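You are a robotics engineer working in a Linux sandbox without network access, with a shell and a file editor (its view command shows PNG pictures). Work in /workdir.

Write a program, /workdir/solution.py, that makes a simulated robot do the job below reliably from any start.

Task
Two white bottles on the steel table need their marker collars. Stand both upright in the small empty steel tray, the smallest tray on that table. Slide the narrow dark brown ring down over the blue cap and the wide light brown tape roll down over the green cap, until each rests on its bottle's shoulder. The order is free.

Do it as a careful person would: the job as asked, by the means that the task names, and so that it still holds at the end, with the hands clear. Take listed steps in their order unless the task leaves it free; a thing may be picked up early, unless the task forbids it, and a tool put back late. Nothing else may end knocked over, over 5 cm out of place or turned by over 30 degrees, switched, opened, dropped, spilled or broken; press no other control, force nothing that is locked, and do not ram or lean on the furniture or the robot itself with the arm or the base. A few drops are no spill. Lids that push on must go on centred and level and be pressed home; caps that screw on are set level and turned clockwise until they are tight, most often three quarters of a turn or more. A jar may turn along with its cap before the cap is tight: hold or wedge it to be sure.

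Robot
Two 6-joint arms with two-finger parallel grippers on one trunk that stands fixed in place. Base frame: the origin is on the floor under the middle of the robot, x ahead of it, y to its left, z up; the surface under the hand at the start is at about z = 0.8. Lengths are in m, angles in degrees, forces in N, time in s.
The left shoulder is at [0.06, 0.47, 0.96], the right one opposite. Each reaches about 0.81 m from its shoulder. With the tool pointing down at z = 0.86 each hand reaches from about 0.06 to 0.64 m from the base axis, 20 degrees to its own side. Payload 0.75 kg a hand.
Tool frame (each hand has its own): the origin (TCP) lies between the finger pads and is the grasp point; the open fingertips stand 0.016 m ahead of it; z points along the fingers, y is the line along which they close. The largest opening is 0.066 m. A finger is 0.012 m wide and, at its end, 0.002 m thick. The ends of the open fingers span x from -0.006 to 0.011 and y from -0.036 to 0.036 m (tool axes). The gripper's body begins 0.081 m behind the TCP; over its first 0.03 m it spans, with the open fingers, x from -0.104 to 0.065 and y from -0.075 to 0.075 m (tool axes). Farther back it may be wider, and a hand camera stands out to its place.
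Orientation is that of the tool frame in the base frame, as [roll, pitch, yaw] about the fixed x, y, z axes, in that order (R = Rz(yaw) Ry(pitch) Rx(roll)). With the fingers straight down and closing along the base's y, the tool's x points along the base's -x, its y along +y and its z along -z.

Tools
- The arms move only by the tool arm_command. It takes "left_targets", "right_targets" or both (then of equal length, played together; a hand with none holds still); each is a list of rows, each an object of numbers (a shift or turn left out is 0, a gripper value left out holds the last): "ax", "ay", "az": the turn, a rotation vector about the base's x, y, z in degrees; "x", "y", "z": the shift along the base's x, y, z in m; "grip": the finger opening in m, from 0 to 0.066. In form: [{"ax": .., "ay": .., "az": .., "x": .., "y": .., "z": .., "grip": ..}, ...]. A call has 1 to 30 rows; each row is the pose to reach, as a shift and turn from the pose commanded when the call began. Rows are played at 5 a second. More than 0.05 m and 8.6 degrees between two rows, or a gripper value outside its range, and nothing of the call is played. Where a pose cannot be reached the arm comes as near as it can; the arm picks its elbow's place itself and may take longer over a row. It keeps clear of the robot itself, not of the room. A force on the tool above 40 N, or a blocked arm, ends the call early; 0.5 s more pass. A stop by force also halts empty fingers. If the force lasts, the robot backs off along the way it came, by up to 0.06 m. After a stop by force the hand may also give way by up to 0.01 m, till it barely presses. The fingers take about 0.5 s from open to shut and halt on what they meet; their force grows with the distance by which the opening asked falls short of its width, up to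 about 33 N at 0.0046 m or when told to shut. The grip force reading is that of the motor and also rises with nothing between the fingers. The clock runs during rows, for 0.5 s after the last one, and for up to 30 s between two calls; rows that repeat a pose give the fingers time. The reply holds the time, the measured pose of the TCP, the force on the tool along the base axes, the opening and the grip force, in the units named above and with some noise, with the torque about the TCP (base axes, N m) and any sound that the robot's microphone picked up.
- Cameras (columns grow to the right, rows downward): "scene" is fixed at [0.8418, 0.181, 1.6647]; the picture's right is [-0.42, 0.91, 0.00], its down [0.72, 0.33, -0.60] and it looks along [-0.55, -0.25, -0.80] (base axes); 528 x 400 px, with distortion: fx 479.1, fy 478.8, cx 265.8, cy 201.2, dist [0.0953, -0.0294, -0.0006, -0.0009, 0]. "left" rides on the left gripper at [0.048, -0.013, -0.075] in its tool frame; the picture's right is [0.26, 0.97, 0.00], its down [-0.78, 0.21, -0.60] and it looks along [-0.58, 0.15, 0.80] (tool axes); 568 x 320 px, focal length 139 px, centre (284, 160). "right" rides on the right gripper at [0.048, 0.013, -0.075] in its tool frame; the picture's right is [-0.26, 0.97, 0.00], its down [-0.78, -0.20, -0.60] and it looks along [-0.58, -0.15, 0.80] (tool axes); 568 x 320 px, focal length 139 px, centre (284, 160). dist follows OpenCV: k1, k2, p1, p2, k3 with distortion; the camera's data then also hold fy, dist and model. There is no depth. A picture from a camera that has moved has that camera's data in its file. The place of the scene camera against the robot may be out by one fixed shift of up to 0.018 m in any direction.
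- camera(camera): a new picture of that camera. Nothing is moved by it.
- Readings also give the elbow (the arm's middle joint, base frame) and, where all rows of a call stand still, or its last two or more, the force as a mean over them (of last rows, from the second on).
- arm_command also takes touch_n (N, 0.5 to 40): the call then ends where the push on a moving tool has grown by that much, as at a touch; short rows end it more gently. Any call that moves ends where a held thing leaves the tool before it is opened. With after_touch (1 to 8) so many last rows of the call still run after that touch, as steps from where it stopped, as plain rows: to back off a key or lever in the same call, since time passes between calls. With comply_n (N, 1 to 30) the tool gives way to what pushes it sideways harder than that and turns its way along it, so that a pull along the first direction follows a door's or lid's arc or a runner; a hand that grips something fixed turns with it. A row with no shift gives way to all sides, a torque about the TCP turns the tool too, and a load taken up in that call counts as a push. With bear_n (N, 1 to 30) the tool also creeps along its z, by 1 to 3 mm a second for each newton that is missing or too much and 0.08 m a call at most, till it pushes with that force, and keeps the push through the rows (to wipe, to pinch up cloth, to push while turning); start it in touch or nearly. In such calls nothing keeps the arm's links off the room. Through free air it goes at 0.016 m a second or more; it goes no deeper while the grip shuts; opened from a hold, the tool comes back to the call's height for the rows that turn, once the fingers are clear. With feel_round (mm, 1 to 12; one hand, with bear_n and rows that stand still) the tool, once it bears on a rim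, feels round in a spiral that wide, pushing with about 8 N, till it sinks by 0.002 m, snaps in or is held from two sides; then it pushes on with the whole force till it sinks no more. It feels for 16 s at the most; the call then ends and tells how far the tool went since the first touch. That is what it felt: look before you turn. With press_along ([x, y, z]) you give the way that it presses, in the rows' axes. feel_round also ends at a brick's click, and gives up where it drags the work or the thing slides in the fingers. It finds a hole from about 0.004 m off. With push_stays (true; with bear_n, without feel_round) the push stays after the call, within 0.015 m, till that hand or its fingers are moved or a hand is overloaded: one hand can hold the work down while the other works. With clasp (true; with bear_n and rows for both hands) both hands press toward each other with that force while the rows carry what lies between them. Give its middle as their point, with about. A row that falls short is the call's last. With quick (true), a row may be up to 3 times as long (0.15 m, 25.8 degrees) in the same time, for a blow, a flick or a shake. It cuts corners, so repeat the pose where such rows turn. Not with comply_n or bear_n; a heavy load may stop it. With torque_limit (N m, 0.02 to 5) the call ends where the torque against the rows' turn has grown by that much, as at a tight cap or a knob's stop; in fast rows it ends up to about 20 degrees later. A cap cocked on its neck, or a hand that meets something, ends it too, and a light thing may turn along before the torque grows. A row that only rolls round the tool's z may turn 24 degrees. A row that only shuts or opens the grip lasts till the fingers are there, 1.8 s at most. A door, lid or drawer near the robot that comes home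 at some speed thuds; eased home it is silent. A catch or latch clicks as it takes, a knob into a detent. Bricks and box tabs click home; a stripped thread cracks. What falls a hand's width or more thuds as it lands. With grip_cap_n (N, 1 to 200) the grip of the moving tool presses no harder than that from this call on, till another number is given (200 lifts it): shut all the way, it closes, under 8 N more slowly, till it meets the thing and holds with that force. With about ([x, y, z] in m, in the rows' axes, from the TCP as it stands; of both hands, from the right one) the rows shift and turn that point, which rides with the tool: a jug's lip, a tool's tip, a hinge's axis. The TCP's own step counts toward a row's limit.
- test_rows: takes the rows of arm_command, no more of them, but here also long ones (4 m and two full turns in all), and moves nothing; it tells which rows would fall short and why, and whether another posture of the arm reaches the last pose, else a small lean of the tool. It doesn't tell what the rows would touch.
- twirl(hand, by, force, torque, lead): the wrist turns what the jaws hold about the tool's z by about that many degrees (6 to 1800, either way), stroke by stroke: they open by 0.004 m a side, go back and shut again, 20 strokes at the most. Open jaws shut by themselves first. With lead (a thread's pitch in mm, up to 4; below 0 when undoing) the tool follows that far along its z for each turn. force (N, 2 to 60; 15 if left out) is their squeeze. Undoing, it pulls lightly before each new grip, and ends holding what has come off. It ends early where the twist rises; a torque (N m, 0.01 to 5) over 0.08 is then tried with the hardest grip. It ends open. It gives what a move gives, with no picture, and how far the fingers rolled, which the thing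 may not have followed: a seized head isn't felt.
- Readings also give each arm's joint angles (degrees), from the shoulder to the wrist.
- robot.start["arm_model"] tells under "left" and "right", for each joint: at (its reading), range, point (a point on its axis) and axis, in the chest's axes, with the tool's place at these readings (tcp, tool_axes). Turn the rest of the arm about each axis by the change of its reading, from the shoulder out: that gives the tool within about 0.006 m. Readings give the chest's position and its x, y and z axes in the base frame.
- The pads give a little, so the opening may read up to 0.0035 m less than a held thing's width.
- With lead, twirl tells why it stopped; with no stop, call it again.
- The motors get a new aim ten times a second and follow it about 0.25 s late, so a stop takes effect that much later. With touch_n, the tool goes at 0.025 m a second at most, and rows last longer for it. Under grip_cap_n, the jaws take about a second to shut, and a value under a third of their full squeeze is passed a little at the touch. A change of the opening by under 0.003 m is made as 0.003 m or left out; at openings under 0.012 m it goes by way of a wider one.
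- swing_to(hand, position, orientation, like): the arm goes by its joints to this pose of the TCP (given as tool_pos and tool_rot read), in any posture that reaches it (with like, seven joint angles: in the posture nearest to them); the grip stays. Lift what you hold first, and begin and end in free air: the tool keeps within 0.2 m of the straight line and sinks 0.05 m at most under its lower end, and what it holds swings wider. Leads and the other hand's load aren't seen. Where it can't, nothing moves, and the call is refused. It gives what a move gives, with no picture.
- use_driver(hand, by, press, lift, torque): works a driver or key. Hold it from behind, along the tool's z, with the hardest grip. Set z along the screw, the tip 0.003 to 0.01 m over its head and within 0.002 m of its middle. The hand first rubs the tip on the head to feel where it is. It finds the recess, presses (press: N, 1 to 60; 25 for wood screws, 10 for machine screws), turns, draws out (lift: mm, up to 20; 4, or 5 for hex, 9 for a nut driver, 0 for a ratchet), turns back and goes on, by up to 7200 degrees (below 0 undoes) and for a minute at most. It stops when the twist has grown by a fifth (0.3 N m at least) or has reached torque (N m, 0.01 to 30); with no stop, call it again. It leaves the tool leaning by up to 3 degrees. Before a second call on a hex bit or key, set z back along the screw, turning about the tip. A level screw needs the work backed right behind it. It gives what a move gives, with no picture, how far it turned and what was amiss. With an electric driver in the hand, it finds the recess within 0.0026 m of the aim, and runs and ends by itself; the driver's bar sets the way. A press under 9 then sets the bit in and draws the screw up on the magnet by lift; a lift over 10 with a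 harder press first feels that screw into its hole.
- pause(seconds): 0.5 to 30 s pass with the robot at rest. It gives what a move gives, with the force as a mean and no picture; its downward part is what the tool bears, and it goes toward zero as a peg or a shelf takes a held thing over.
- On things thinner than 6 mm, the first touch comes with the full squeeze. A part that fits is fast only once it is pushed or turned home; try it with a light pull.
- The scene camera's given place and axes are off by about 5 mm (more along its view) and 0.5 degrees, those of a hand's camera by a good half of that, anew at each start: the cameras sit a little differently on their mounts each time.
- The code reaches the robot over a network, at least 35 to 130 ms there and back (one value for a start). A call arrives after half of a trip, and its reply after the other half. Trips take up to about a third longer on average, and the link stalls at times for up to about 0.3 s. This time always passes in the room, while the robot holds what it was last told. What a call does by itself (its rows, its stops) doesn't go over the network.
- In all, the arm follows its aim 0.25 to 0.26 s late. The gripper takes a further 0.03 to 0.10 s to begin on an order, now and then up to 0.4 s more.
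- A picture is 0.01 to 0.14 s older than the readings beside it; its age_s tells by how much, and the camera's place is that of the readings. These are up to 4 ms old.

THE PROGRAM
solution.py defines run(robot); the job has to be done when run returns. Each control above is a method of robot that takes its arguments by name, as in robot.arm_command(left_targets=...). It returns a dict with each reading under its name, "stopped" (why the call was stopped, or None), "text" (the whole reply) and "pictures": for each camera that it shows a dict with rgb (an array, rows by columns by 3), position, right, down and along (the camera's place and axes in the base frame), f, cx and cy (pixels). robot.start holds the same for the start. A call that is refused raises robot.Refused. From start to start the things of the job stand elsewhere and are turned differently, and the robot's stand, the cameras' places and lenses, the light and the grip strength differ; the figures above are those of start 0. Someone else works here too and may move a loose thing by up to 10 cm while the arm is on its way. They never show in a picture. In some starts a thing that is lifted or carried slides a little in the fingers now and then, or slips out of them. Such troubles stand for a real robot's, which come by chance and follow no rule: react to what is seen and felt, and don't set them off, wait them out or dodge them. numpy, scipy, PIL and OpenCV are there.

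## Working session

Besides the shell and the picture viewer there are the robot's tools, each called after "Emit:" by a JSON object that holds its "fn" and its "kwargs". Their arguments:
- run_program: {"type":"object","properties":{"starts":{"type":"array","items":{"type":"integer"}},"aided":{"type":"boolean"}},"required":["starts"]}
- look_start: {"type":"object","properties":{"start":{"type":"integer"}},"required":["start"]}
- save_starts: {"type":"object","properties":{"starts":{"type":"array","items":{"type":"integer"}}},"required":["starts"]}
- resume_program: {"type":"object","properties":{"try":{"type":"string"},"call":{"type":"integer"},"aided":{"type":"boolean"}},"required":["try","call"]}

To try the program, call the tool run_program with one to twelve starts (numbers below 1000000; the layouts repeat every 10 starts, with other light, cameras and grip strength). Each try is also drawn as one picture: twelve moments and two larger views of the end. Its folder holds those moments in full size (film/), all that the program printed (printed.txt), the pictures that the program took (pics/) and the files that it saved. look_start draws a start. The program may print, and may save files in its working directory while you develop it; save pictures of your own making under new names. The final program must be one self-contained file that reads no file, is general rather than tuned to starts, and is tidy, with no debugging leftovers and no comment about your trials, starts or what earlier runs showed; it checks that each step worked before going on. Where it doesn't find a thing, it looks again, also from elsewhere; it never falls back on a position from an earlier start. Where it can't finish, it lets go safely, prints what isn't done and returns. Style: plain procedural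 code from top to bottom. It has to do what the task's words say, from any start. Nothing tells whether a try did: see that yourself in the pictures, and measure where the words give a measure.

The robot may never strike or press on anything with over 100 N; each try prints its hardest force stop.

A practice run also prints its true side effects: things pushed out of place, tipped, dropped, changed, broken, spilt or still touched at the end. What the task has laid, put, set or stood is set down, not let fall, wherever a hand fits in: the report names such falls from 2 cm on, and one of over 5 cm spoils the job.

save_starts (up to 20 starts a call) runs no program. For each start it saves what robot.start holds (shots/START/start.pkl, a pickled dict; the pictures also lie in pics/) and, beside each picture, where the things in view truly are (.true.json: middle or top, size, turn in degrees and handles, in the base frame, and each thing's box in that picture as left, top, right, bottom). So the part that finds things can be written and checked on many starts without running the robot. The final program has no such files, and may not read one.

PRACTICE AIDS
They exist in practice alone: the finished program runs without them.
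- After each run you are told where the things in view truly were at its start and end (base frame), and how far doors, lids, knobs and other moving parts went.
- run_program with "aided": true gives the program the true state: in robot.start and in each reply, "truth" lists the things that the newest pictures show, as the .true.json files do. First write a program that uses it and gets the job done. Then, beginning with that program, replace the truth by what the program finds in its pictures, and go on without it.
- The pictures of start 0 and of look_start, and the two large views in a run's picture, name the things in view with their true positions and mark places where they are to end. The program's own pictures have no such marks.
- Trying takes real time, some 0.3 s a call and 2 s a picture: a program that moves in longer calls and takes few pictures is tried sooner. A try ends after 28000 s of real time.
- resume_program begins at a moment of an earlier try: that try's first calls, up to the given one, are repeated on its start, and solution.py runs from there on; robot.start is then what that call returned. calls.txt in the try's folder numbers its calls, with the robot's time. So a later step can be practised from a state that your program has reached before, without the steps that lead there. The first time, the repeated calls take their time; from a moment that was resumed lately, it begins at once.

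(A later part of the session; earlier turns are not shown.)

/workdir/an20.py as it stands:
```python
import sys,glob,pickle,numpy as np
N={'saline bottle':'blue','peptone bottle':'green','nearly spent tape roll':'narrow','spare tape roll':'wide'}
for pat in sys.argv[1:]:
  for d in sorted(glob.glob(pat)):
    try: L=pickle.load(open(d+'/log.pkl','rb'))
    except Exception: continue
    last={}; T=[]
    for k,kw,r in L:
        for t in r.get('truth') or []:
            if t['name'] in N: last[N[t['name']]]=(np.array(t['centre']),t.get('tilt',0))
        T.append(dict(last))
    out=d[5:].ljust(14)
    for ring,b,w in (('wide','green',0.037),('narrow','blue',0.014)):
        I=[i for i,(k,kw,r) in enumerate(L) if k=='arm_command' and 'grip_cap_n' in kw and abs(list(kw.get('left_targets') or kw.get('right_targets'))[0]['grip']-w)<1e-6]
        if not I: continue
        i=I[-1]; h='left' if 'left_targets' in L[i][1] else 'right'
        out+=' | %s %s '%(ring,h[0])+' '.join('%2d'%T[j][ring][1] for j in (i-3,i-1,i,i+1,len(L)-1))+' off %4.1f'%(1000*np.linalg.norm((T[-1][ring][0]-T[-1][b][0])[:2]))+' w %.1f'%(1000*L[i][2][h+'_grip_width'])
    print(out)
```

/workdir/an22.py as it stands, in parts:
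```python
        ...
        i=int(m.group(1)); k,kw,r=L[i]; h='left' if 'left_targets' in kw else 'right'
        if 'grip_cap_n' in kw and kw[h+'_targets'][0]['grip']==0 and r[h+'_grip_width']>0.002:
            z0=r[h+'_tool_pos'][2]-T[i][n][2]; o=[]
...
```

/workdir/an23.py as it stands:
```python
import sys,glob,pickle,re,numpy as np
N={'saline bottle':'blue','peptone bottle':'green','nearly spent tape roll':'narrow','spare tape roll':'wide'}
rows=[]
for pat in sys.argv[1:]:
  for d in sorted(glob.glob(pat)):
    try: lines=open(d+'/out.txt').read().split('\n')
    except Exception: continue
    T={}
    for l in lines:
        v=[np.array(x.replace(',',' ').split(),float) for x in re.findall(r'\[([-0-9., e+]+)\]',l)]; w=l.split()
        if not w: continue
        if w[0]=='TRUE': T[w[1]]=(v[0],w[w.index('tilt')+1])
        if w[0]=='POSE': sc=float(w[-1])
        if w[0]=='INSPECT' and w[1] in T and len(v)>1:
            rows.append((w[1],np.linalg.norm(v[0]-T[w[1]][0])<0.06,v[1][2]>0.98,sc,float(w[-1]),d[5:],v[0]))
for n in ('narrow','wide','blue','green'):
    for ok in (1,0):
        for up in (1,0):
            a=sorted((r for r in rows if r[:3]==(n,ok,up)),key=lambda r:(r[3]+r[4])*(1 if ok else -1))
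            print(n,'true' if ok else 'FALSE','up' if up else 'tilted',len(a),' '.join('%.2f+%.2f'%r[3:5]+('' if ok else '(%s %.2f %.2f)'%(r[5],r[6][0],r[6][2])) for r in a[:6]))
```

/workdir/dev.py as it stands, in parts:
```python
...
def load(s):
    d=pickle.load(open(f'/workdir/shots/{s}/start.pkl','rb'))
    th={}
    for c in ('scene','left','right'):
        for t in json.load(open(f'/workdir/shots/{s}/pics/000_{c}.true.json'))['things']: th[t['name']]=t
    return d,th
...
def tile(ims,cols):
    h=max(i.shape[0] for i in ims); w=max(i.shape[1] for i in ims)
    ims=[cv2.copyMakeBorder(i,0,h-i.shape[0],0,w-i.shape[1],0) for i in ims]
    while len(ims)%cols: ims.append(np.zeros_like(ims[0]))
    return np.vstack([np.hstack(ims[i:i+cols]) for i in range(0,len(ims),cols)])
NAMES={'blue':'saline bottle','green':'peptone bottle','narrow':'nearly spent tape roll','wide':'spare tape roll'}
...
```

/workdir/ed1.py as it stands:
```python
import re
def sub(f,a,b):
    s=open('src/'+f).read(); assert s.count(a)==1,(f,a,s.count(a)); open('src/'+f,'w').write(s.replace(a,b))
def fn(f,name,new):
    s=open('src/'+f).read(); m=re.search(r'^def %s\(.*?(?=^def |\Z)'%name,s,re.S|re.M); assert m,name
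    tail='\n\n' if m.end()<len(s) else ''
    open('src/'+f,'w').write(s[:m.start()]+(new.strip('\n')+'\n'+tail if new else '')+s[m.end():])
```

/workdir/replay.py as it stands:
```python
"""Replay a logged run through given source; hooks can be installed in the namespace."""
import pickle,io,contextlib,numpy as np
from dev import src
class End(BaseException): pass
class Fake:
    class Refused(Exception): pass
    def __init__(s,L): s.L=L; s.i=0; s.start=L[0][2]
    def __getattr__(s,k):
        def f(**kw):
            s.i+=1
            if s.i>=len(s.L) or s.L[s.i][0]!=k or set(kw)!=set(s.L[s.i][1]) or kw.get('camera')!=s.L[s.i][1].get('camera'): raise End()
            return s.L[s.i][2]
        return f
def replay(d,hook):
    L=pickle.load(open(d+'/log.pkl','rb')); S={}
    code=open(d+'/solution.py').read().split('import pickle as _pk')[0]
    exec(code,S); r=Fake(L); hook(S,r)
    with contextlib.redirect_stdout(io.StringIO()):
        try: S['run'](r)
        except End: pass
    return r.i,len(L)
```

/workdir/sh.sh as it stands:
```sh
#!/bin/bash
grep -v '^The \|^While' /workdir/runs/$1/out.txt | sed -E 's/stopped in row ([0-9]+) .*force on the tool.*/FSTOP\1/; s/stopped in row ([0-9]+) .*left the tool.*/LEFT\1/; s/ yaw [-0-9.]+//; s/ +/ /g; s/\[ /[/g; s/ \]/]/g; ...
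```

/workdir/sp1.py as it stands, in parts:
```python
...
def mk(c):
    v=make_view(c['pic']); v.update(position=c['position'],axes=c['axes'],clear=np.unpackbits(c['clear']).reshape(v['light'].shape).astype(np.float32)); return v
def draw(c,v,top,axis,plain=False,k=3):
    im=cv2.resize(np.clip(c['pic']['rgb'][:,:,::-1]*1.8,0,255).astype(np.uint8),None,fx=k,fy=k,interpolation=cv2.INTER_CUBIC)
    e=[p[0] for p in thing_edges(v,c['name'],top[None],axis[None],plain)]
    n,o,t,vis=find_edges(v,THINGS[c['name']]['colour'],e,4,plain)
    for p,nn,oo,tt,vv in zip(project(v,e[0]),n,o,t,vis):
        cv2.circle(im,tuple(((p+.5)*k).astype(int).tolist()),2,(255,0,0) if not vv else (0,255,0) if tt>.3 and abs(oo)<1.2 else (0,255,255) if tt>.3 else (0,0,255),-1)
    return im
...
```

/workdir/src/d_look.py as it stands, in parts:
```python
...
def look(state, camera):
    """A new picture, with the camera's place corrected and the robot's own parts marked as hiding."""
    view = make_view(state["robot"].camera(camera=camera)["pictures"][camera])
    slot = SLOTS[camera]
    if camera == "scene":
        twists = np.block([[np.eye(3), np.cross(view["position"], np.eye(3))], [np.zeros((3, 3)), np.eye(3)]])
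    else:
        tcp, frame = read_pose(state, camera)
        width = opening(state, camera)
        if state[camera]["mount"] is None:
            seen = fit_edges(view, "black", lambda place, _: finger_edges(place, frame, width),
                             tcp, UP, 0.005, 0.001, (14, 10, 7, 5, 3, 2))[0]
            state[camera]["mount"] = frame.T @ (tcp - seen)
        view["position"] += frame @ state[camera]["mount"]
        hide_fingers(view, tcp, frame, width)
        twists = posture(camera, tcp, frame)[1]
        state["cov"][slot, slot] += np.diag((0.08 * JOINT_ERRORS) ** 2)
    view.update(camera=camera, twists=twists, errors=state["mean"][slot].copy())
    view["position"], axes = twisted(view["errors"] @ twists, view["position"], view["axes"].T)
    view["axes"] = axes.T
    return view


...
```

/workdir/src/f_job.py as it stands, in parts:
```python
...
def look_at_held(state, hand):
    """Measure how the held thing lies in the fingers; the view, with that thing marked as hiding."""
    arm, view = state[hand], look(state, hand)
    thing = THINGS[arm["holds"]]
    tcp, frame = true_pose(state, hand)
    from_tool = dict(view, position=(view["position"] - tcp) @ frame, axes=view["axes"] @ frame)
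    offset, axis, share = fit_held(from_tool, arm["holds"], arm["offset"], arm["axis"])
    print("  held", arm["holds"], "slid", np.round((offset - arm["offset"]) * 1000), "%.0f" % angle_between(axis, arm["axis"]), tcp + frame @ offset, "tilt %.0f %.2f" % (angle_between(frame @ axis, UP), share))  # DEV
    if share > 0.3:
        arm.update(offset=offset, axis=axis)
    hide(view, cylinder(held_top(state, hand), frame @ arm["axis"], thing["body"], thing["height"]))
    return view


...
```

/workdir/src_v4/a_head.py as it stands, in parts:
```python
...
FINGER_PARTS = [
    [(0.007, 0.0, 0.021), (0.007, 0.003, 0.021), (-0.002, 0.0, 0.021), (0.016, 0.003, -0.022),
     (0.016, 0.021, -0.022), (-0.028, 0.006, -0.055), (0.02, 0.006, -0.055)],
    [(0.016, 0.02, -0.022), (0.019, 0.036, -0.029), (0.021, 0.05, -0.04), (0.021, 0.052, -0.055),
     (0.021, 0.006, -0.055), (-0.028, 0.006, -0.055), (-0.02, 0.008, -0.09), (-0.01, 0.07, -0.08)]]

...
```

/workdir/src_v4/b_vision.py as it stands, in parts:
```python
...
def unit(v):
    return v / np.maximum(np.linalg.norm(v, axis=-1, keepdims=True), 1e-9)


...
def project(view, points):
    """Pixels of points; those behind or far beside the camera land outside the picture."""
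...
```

View /workdir/runs/038_start20005/film.png

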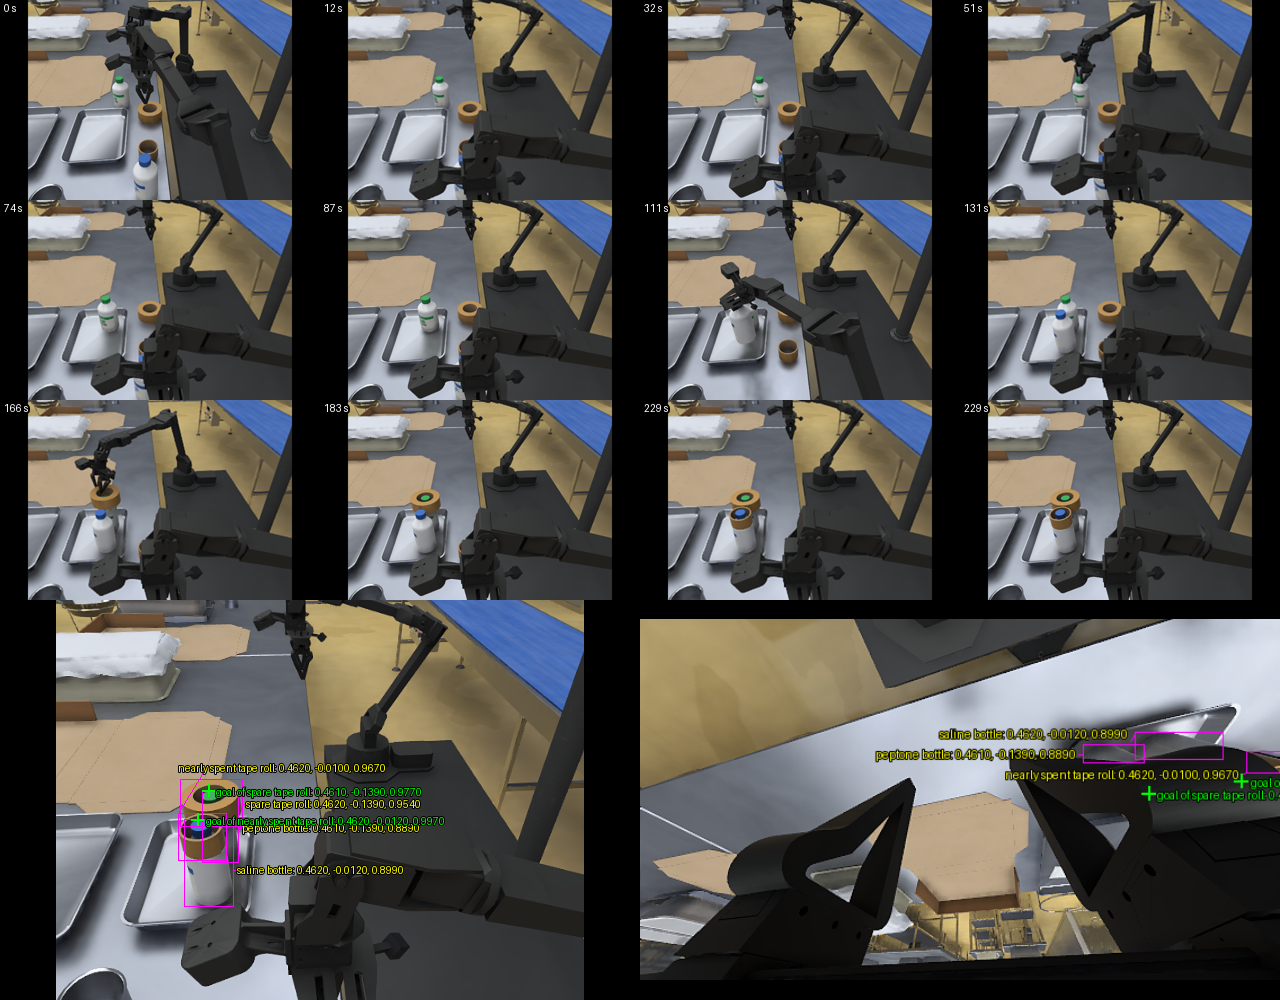

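```bash
cd /workdir && export OMP_NUM_THREADS=1 OPENBLAS_NUM_THREADS=1 && python3 an20.py 'runs/038_*'; for s in 128 20005 171 20001 145 20002; do echo -n "$s tray: "; grep "  tray" runs/038_start$s/out.txt | awk '{printf "%s%s ", substr($2,1,1), $NF}'; echo; done; python3 an23.py 'runs/038_*' | grep -v ' 0 $'; grep -B6 "no longer" runs/038_start141/out.txt runs/038_start20002/out.txt | grep TRUE | cut -c1-120; ./sh.sh 038_start20002 | grep "held narrow" | sed -E 's/ [lr] t=[0-9]+ n=[0-9]+ \[[^]]*\] F[0-9]+ w [.0-9]+//; s/TRUE [a-z]+ \[[^]]*\] tilt/T/g; s/\|#[0-9]+ held [a-z]+//; s/ \[[-. 0-9]*\] tilt/ M/; s/spot.*/spot/' | tr '\n' ';'
```

```text
038_start128   | wide r  1  1  1  1  2 off  1.0 w 36.9 | narrow r  0  1  1  1  1 off  0.0 w 14.0
038_start141   | wide l  1  1  1  1  1 off  1.0 w 37.0 | narrow l  0  1  1  2  2 off  2.0 w 13.5
038_start145   | wide r  1  1  1  1  1 off  1.4 w 37.2 | narrow l  1  1  2  2  2 off  1.4 w 13.5
038_start171   | wide l  1  1  1  1  1 off  1.0 w 37.4 | narrow l  1  1  0  2  2 off  1.4 w 14.3
038_start20001 | wide l  1  1  1  1  1 off  1.0 w 37.1 | narrow l  1  2  2  2  2 off  2.2 w 13.8
038_start20002 | wide r  1  1  1  1  1 off  1.0 w 36.7 | narrow r 12 12 10  8  8 off  7.2 w 14.4
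038_start20003 | wide r  1  2  2  2  2 off  2.2 w 37.0 | narrow l  1  1  1  1  1 off  1.0 w 13.9
038_start20005 | wide r  1  1  1  1  1 off  1.0 w 37.0 | narrow l  2  1  3  2  2 off  2.0 w 13.5
128 tray: s0.95 s0.61 s0.94 s0.54 s0.91 s0.83 s0.72 
20005 tray: s0.94 s0.76 s0.75 s0.77 s0.70 s0.68 s0.63 
171 tray: s0.98 s1.00 s0.99 s0.99 s0.78 s0.98 s0.88 s0.90 s0.89 s0.86 
20001 tray: s1.00 s0.99 s0.99 s0.99 s0.75 s0.98 s0.99 s0.89 s0.90 s0.90 s0.89 s0.87 
145 tray: s0.98 s0.90 s0.92 s0.65 s0.91 s0.83 s0.82 
20002 tray: s0.81 s0.74 s0.72 s0.72 s0.72 s0.60 s0.61 s0.61 s0.61 s0.61 
narrow true up 5 1.68+0.53 1.77+0.49 1.77+0.50 2.35+0.47 3.02+0.14
narrow FALSE up 2 1.19+0.30(038_start20005 0.28 0.93) 1.06+0.14(038_start20005 0.83 0.99)
narrow FALSE tilted 3 1.31+0.13(038_start20005 0.85 0.99) 0.99+0.29(038_start20005 0.82 0.99) 0.96+0.15(038_start20005 0.85 0.98)
wide true up 2 3.30+0.99 3.30+0.99
blue true up 3 2.26+0.98 2.53+1.00 4.37+1.00
green true up 3 3.03+1.00 4.57+1.00 4.59+1.00
runs/038_start141/out.txt-      TRUE narrow [0.312, 0.401, 0.824] tilt 0 yaw 81.0
runs/038_start20002/out.txt-      TRUE wide [0.381, -0.483, 0.824] tilt 0 yaw -53.0
#119  T 3  slid [5. -1. -8.] 0 M 0 .43;#121  T 3  slid [-1. 2. 6.] 9 M 11 .64 spot;#123  T 10  slid [-. . -.] 1 M 2 .62 spot;#126  T 12  slid [1. . -.] 1 M 0 .45;#128  T 12  slid [-1. -. -.] 0 M 0 .65;#130  T 2 T 12  slid [1. . -.] 0 M 1 .60;
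```

```bash
cd /workdir && export OMP_NUM_THREADS=1 OPENBLAS_NUM_THREADS=1 && cat > grab2.py <<'E'
import sys,glob,os
from replay import *
from dev import NAMES
os.makedirs('helds',exist_ok=True)
for pat in sys.argv[1:]:
  for d in sorted(glob.glob(pat)):
    out=[]
    def hook(S,r):
        fh=S['fit_held']
        def fit_held(view,name,top,axis):
            res=fh(view,name,top,axis); rep=r.L[r.i][2]; loc=sys._getframe(1).f_locals
            t=[t for t in rep['truth'] if t['name']==NAMES[name]]
            out.append(dict(i=r.i,name=name,top=top,axis=axis,res=res,pic=rep['pictures'][view['camera']],position=view['position'].copy(),axes=view['axes'].copy(),clear=np.packbits(view['clear']>0),frame=loc['frame'],tcp=loc['tcp'],true=t[0] if t else None,width=rep[view['camera']+'_grip_width']))
            return res
        S['fit_held']=fit_held
    print(d,replay(d,hook),len(out),flush=True); pickle.dump(out,open('helds/'+d[5:]+'.pkl','wb'))
E
python3 grab2.py runs/038_start20002; grep "PLAN narrow" runs/038_start20002/out.txt; cat > hd1.py <<'E'
from sp1 import *
ims=[]
for a in sys.argv[1:]:
    r,ii=a.split(':')
    for c in pickle.load(open(f'helds/{r}.pkl','rb')):
        if str(c['i']) in ii.split(','):
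            v=mk(c); t,ax,sh=fit_held(v,c['name'],c['top'],c['axis']); v=dict(v,brown=v['warm'])
            print(c['i'],c['top']*1000,t*1000,sh,c['frame']@ax*57,c['true']['tilt'],c['width'])
            p=project(v,t-ax*0.02)*3; x=int(np.clip(p[0]-380,0,1704-760))
            ims+=[draw(c,v,t,ax,True)[:640,x:x+760]]
cv2.imwrite('v/z.png',tile(ims,2))
E
python3 hd1.py 038_start20002:120,122,124,131; (nohup python3 grab2.py 'runs/01[789]_*' 'runs/03[0138]_*' > g3.txt 2>&1 &)
```

```text
PLAN narrow right 1 45 11.6 NoneTraceback (most recent call last):
  File "/workdir/grab2.py", line 16, in <module>
    print(d,replay(d,hook),len(out),flush=True); pickle.dump(out,open('helds/'+d[5:]+'.pkl','wb'))
            ~~~~~~^^^^^^^^
  File "/workdir/replay.py", line 19, in replay
    try: S['run'](r)
         ~~~~~~~~^^^
  File "<string>", line 1254, in run
  File "<string>", line 1244, in work
  File "<string>", line 1213, in handle
  File "<string>", line 1090, in pick_up
  File "<string>", line 1035, in look_at_held
  File "/workdir/grab2.py", line 13, in fit_held
    out.append(dict(i=r.i,name=name,top=top,axis=axis,res=res,pic=rep['pictures'][view['camera']],position=view['position'].copy(),axes=view['axes'].copy(),clear=np.packbits(view['clear']>0),frame=loc['frame'],tcp=loc['tcp'],true=t[0] if t else None,width=rep[view['camera']+'_grip_width']))
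                                                                                                                                                                                                                                                                ~~~^^^^^^^^^^^^^^^^^^^^^^^^^^^^^^
KeyError: 'right_grip_width'
Traceback (most recent call last):
  File "/workdir/hd1.py", line 5, in <module>
    for c in pickle.load(open(f'helds/{r}.pkl','rb')):
                         ~~~~^^^^^^^^^^^^^^^^^^^^^^^
FileNotFoundError: [Errno 2] No such file or directory: 'helds/038_start20002.pkl'
```

View /workdir/v/z.png

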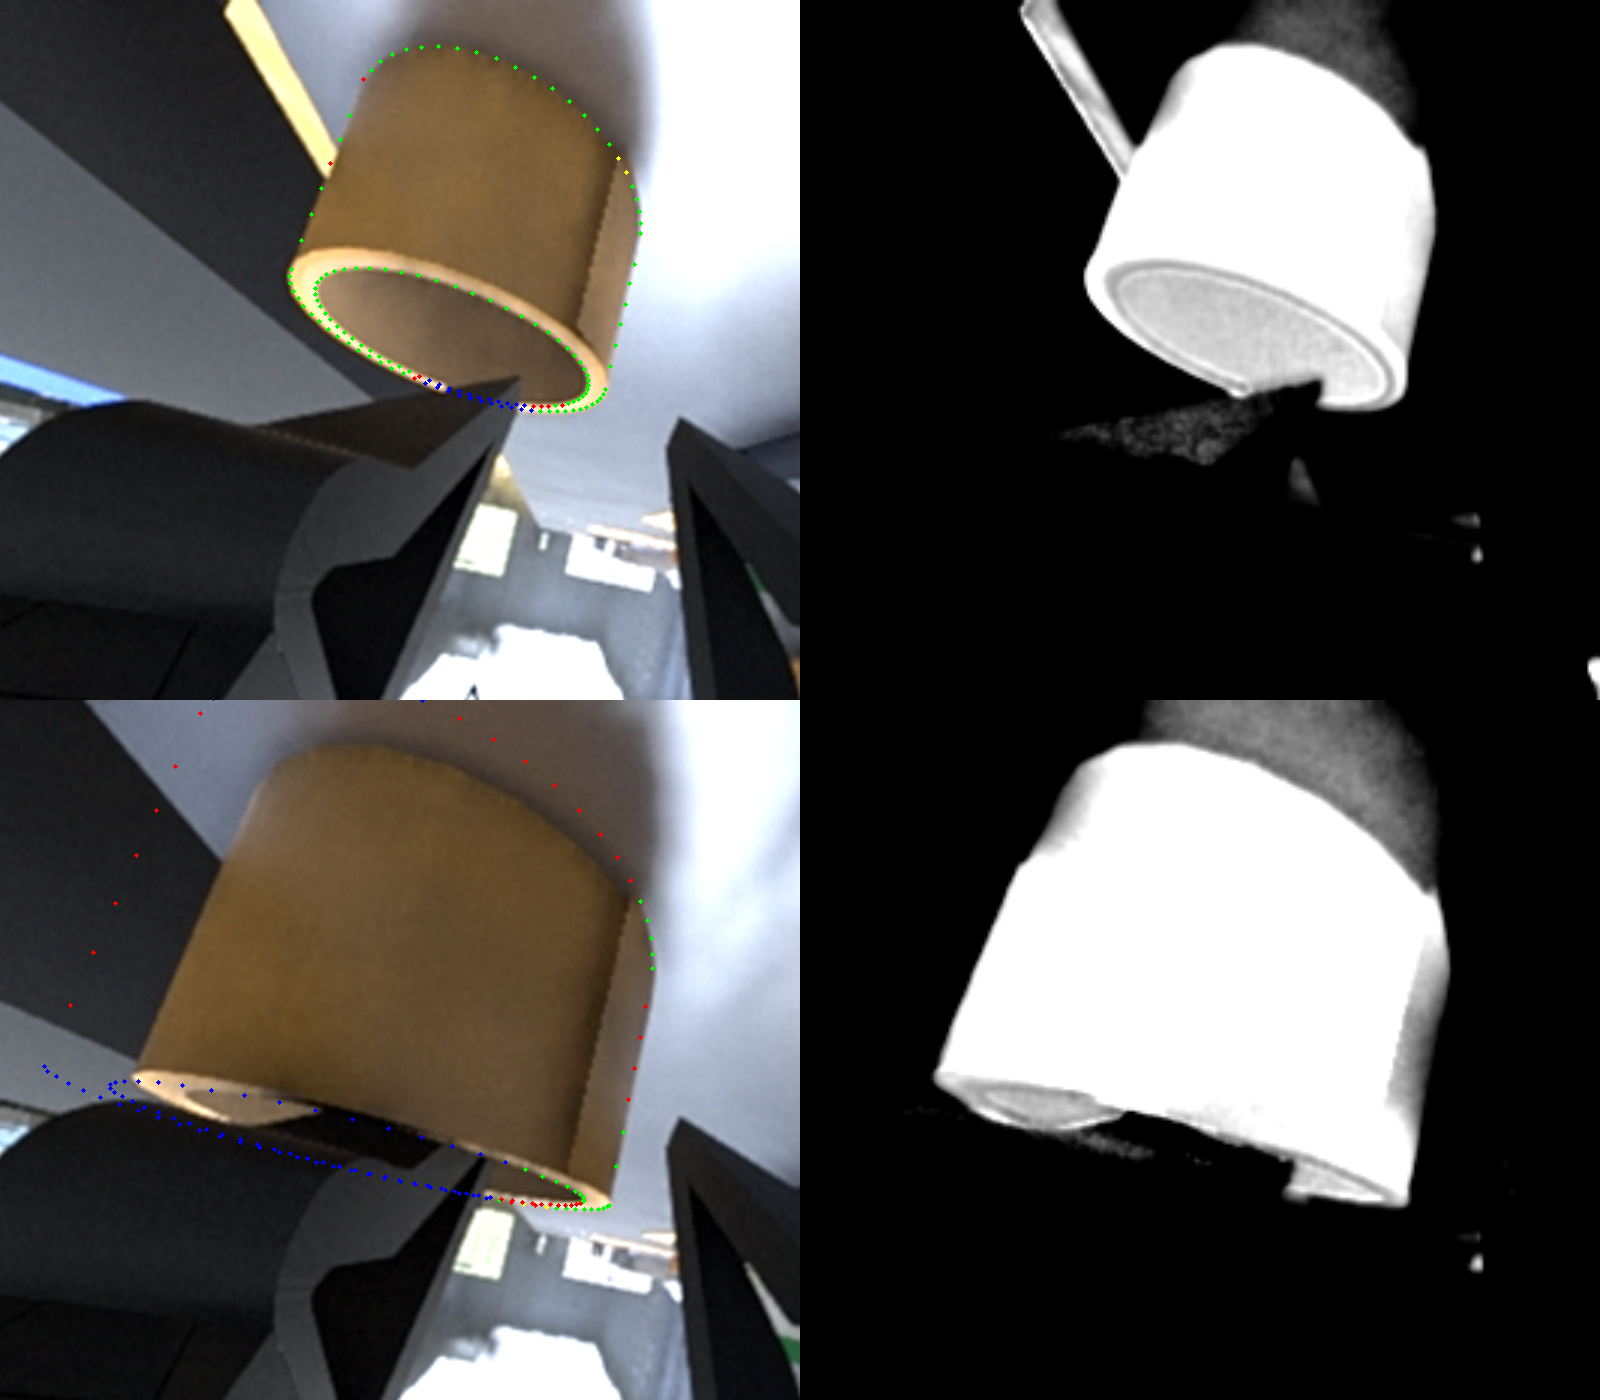

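```bash
cd /workdir && export OMP_NUM_THREADS=1 OPENBLAS_NUM_THREADS=1 && sed -i "s/width=rep\[view\['camera'\]+'_grip_width'\]/width=S['opening'](loc['state'],view['camera'])/" grab2.py && python3 grab2.py runs/038_start20002 && python3 hd1.py 038_start20002:120,122,124,131 && (nohup python3 grab2.py 'runs/01[789]_*' > g3.txt 2>&1 &) && (nohup python3 grab2.py 'runs/03[0138]_*' > g4.txt 2>&1 &)
```

```text
runs/038_start20002 (137, 138) 20
120 [-7.1 38.5 -2.1] [-2.  37.4 -9.6] 0.43478260869565216 [-0.3  0.3 57. ] 3 0.0083
122 [-2.  37.4 -9.6] [-2.6 39.4 -4.1] 0.6419753086419753 [ 3.9 10.  56. ] 3 0.0083
124 [-2.6 39.4 -4.1] [-2.7 39.6 -4.2] 0.6211180124223602 [ 1.4  1.4 57. ] 10 0.0083
131 [-2.5 39.4 -4.3] [-2.  39.5 -4.7] 0.6024096385542169 [-0.5  0.2 57. ] 12 0.0083
```

View /workdir/v/z.png

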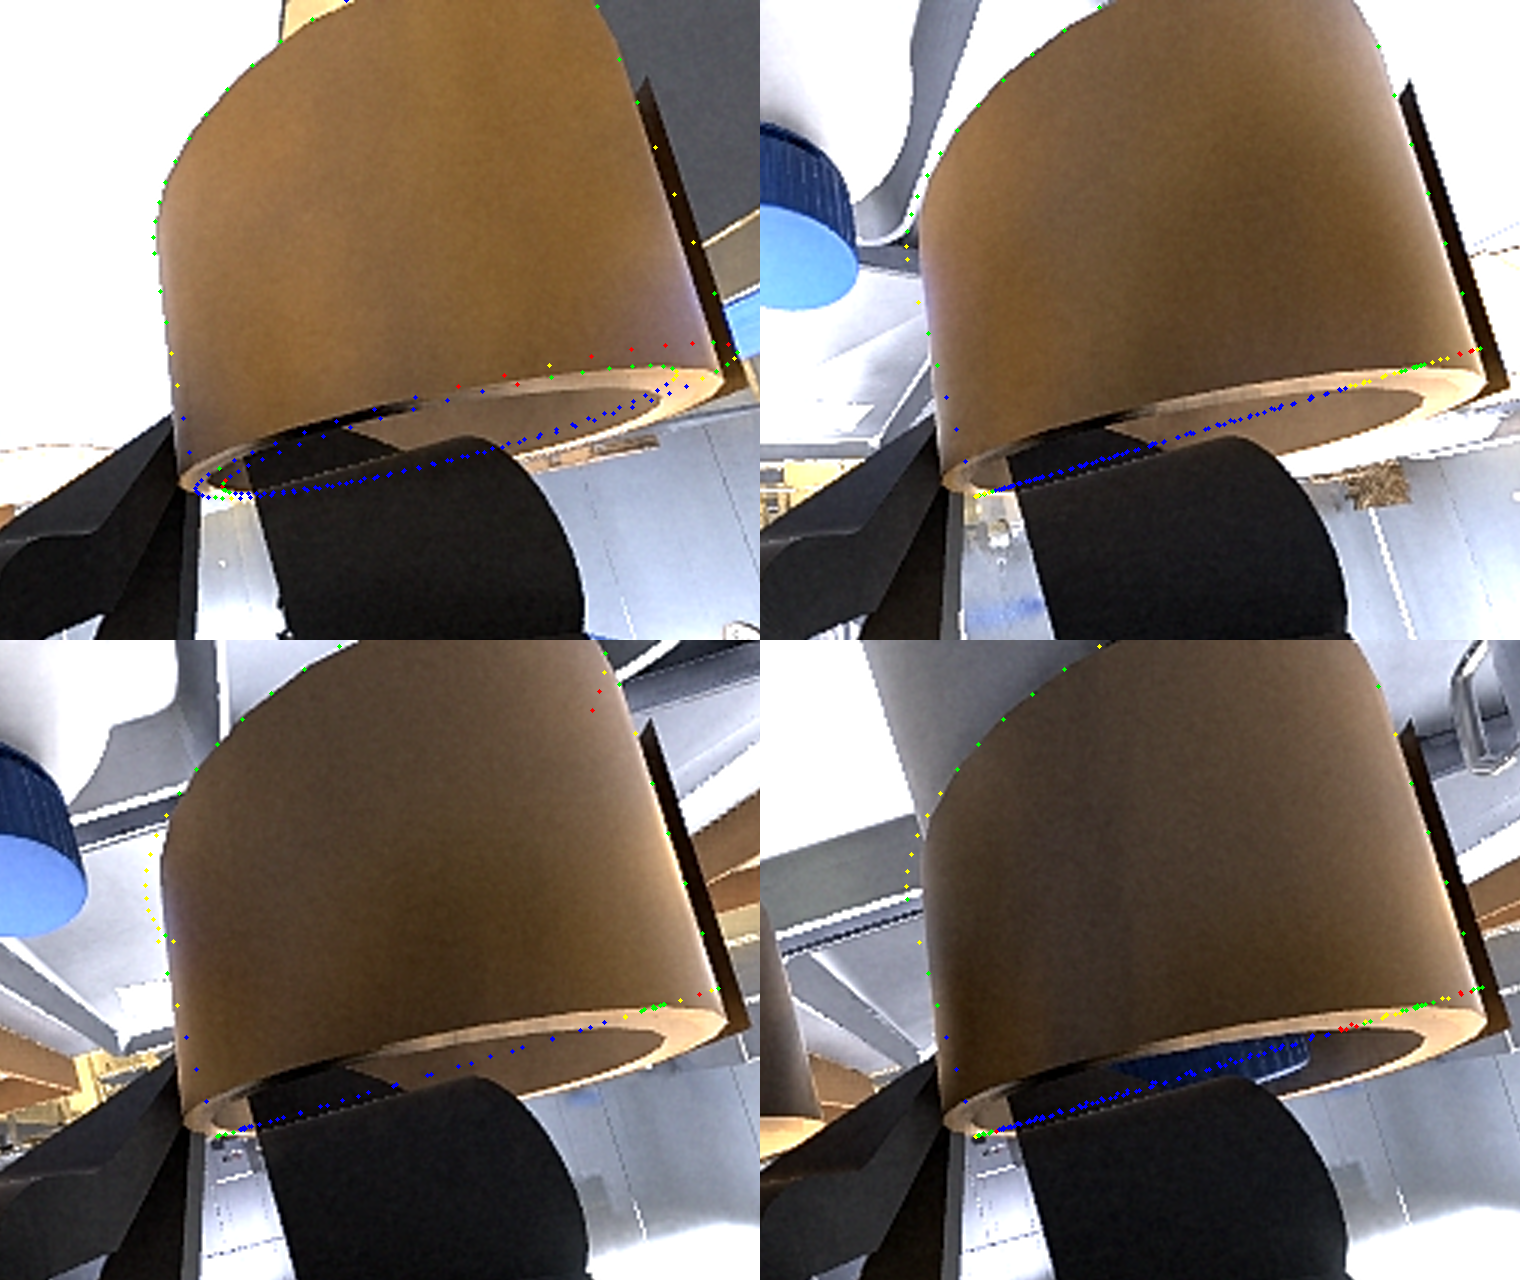

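```bash
cd /workdir && export OMP_NUM_THREADS=1 OPENBLAS_NUM_THREADS=1 && sleep 100; cat > hd2.py <<'E'
from sp1 import *
ims=[]
for r in ('038_start20002','017_start21'):
    C=pickle.load(open(f'helds/{r}.pkl','rb'))
    for n in ('narrow','blue'):
        c=[c for c in C if c['name']==n][-1]; v=mk(c); k=1.5
        im=cv2.resize((255*(c['pic']['rgb'][:,:,::-1]/255)**.5).astype(np.uint8),None,fx=k,fy=k,interpolation=cv2.INTER_CUBIC)
        for m in np.array([[1,-1,1],[1,1,1]]):
            for j,part in enumerate(FINGER_PARTS):
                p=(project(v,(np.array(part)+[0,c['width']/2,0])*m)*k).astype(np.int32)
                cv2.polylines(im,[cv2.convexHull(p)],True,[(0,255,0),(0,0,255),(255,0,0)][j],1)
                if j==1:
                    for i,q in enumerate(p): cv2.putText(im,str(i),tuple(q.tolist()),0,.5,(0,255,255),1)
        ims.append(im)
cv2.imwrite('v/z.png',tile(ims,2))
E
python3 hd2.py
```

```text
(no output)
```

View /workdir/v/z.png

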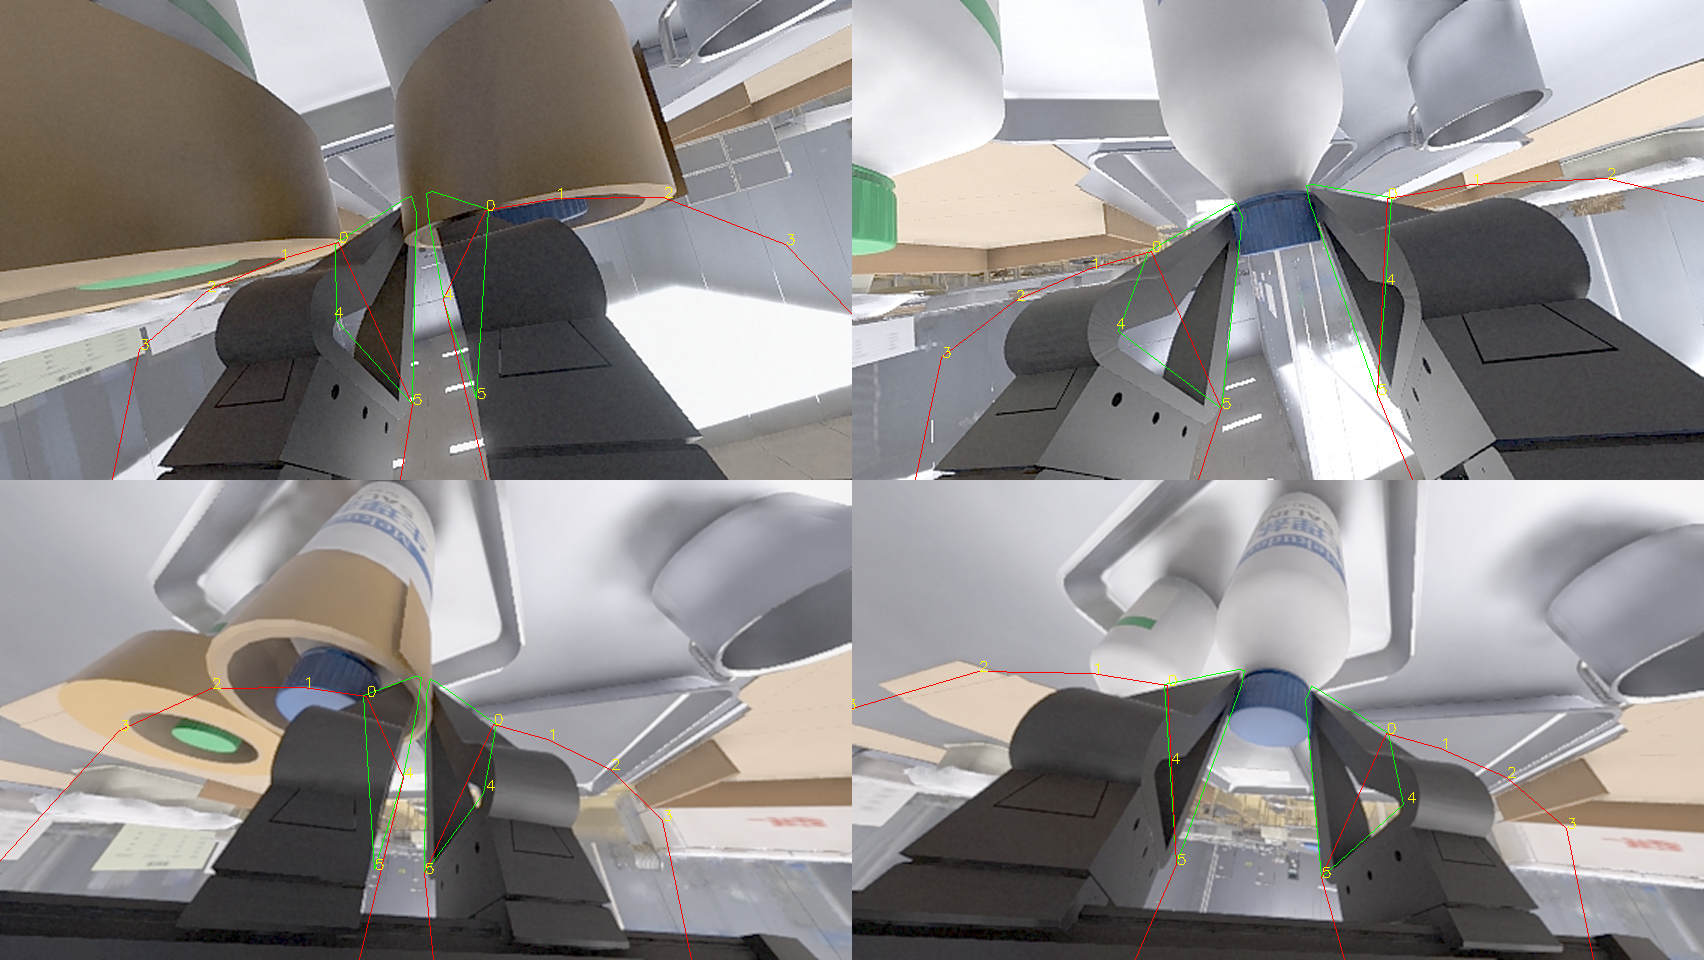

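```bash
cd /workdir && export OMP_NUM_THREADS=1 OPENBLAS_NUM_THREADS=1 && cat > hd3.py <<'E'
from sp1 import *
C=pickle.load(open('helds/038_start20002.pkl','rb')); a=[c for c in C if c['name']=='narrow'][-1]; b=[c for c in C if c['name']=='blue'][-1]
def ray(c,p,s):
    v=mk(c); d=unit(np.r_[(np.array(p)/1.5-v['centre'])/v['focal'],1]@v['axes']); return v['position']*[1,s,1]-[0,c['width']/2,0],d*[1,s,1]
for nm,P in dict(top=[(545,220),(252,279),(1505-852,198),(1062-852,284)],mid=[(588,245),(226,300),(1562-852,222),(1022-852,307)],out=[(607,292),(216,335),(1589-852,270),(1005-852,345)],bot=[(605,316),(225,366),(1587-852,296),(1014-852,374)],plate=[(700,436),(160,466),None,(938-852,470)]).items():
    R=[ray(c,p,s) for (c,s),p in zip(((a,1),(a,-1),(b,1),(b,-1)),P) if p]
    A=[np.eye(3)-np.outer(d,d) for o,d in R]; x=np.linalg.solve(sum(A),sum(m@o for m,(o,d) in zip(A,R)))
    print(nm,x*1000,[round(1000*np.linalg.norm(m@(x-o)),1) for m,(o,d) in zip(A,R)])
E
python3 hd3.py; wc -l g3.txt g4.txt
```

```text
top [ 25.4  27.  -44.5] [np.float64(0.9), np.float64(0.7), np.float64(1.5), np.float64(1.6)]
mid [ 25.3  29.3 -51.1] [np.float64(1.3), np.float64(1.0), np.float64(1.6), np.float64(1.7)]
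out [ 23.1  27.6 -57.8] [np.float64(1.4), np.float64(1.3), np.float64(1.2), np.float64(1.3)]
bot [ 18.5  27.9 -59.9] [np.float64(0.2), np.float64(0.1), np.float64(0.4), np.float64(0.1)]
plate [ 16.8  28.8 -72.1] [np.float64(0.2), np.float64(0.1), np.float64(0.1)]
 12 g3.txt
  8 g4.txt
 20 total
```

```bash
cd /workdir && export OMP_NUM_THREADS=1 OPENBLAS_NUM_THREADS=1 && cp -r src src_v5 && python3 - <<'E'
from ed1 import *
sub('a_head.py','''    [(0.016, 0.02, -0.022), (0.019, 0.036, -0.029), (0.021, 0.05, -0.04), (0.021, 0.052, -0.055),
     (0.021, 0.006, -0.055), (-0.028, 0.006, -0.055), (-0.02, 0.008, -0.09), (-0.01, 0.07, -0.08)]]''','''    [(0.016, 0.02, -0.022), (0.0265, 0.028, -0.044), (0.026, 0.031, -0.051), (0.017, 0.031, -0.073),
     (0.025, 0.006, -0.055), (-0.028, 0.006, -0.055), (-0.02, 0.008, -0.09), (-0.01, 0.045, -0.085)]]''')
E
python3 hd2.py; while pgrep -f grab2.py >/dev/null; do sleep 5; done; wc -l g3.txt g4.txt; python3 -c "
import pickle; print(pickle.load(open('helds/038_start20002.pkl','rb'))[-1]['true'])"
```

```text
  36 g3.txt
  26 g4.txt
  62 total
{'name': 'nearly spent tape roll', 'centre': [0.574, -0.101, 0.97], 'size': [0.082, 0.08, 0.048], 'yaw': 124.0, 'tilt': 12, 'foot_top_z': [0.936, 1.004]}
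```

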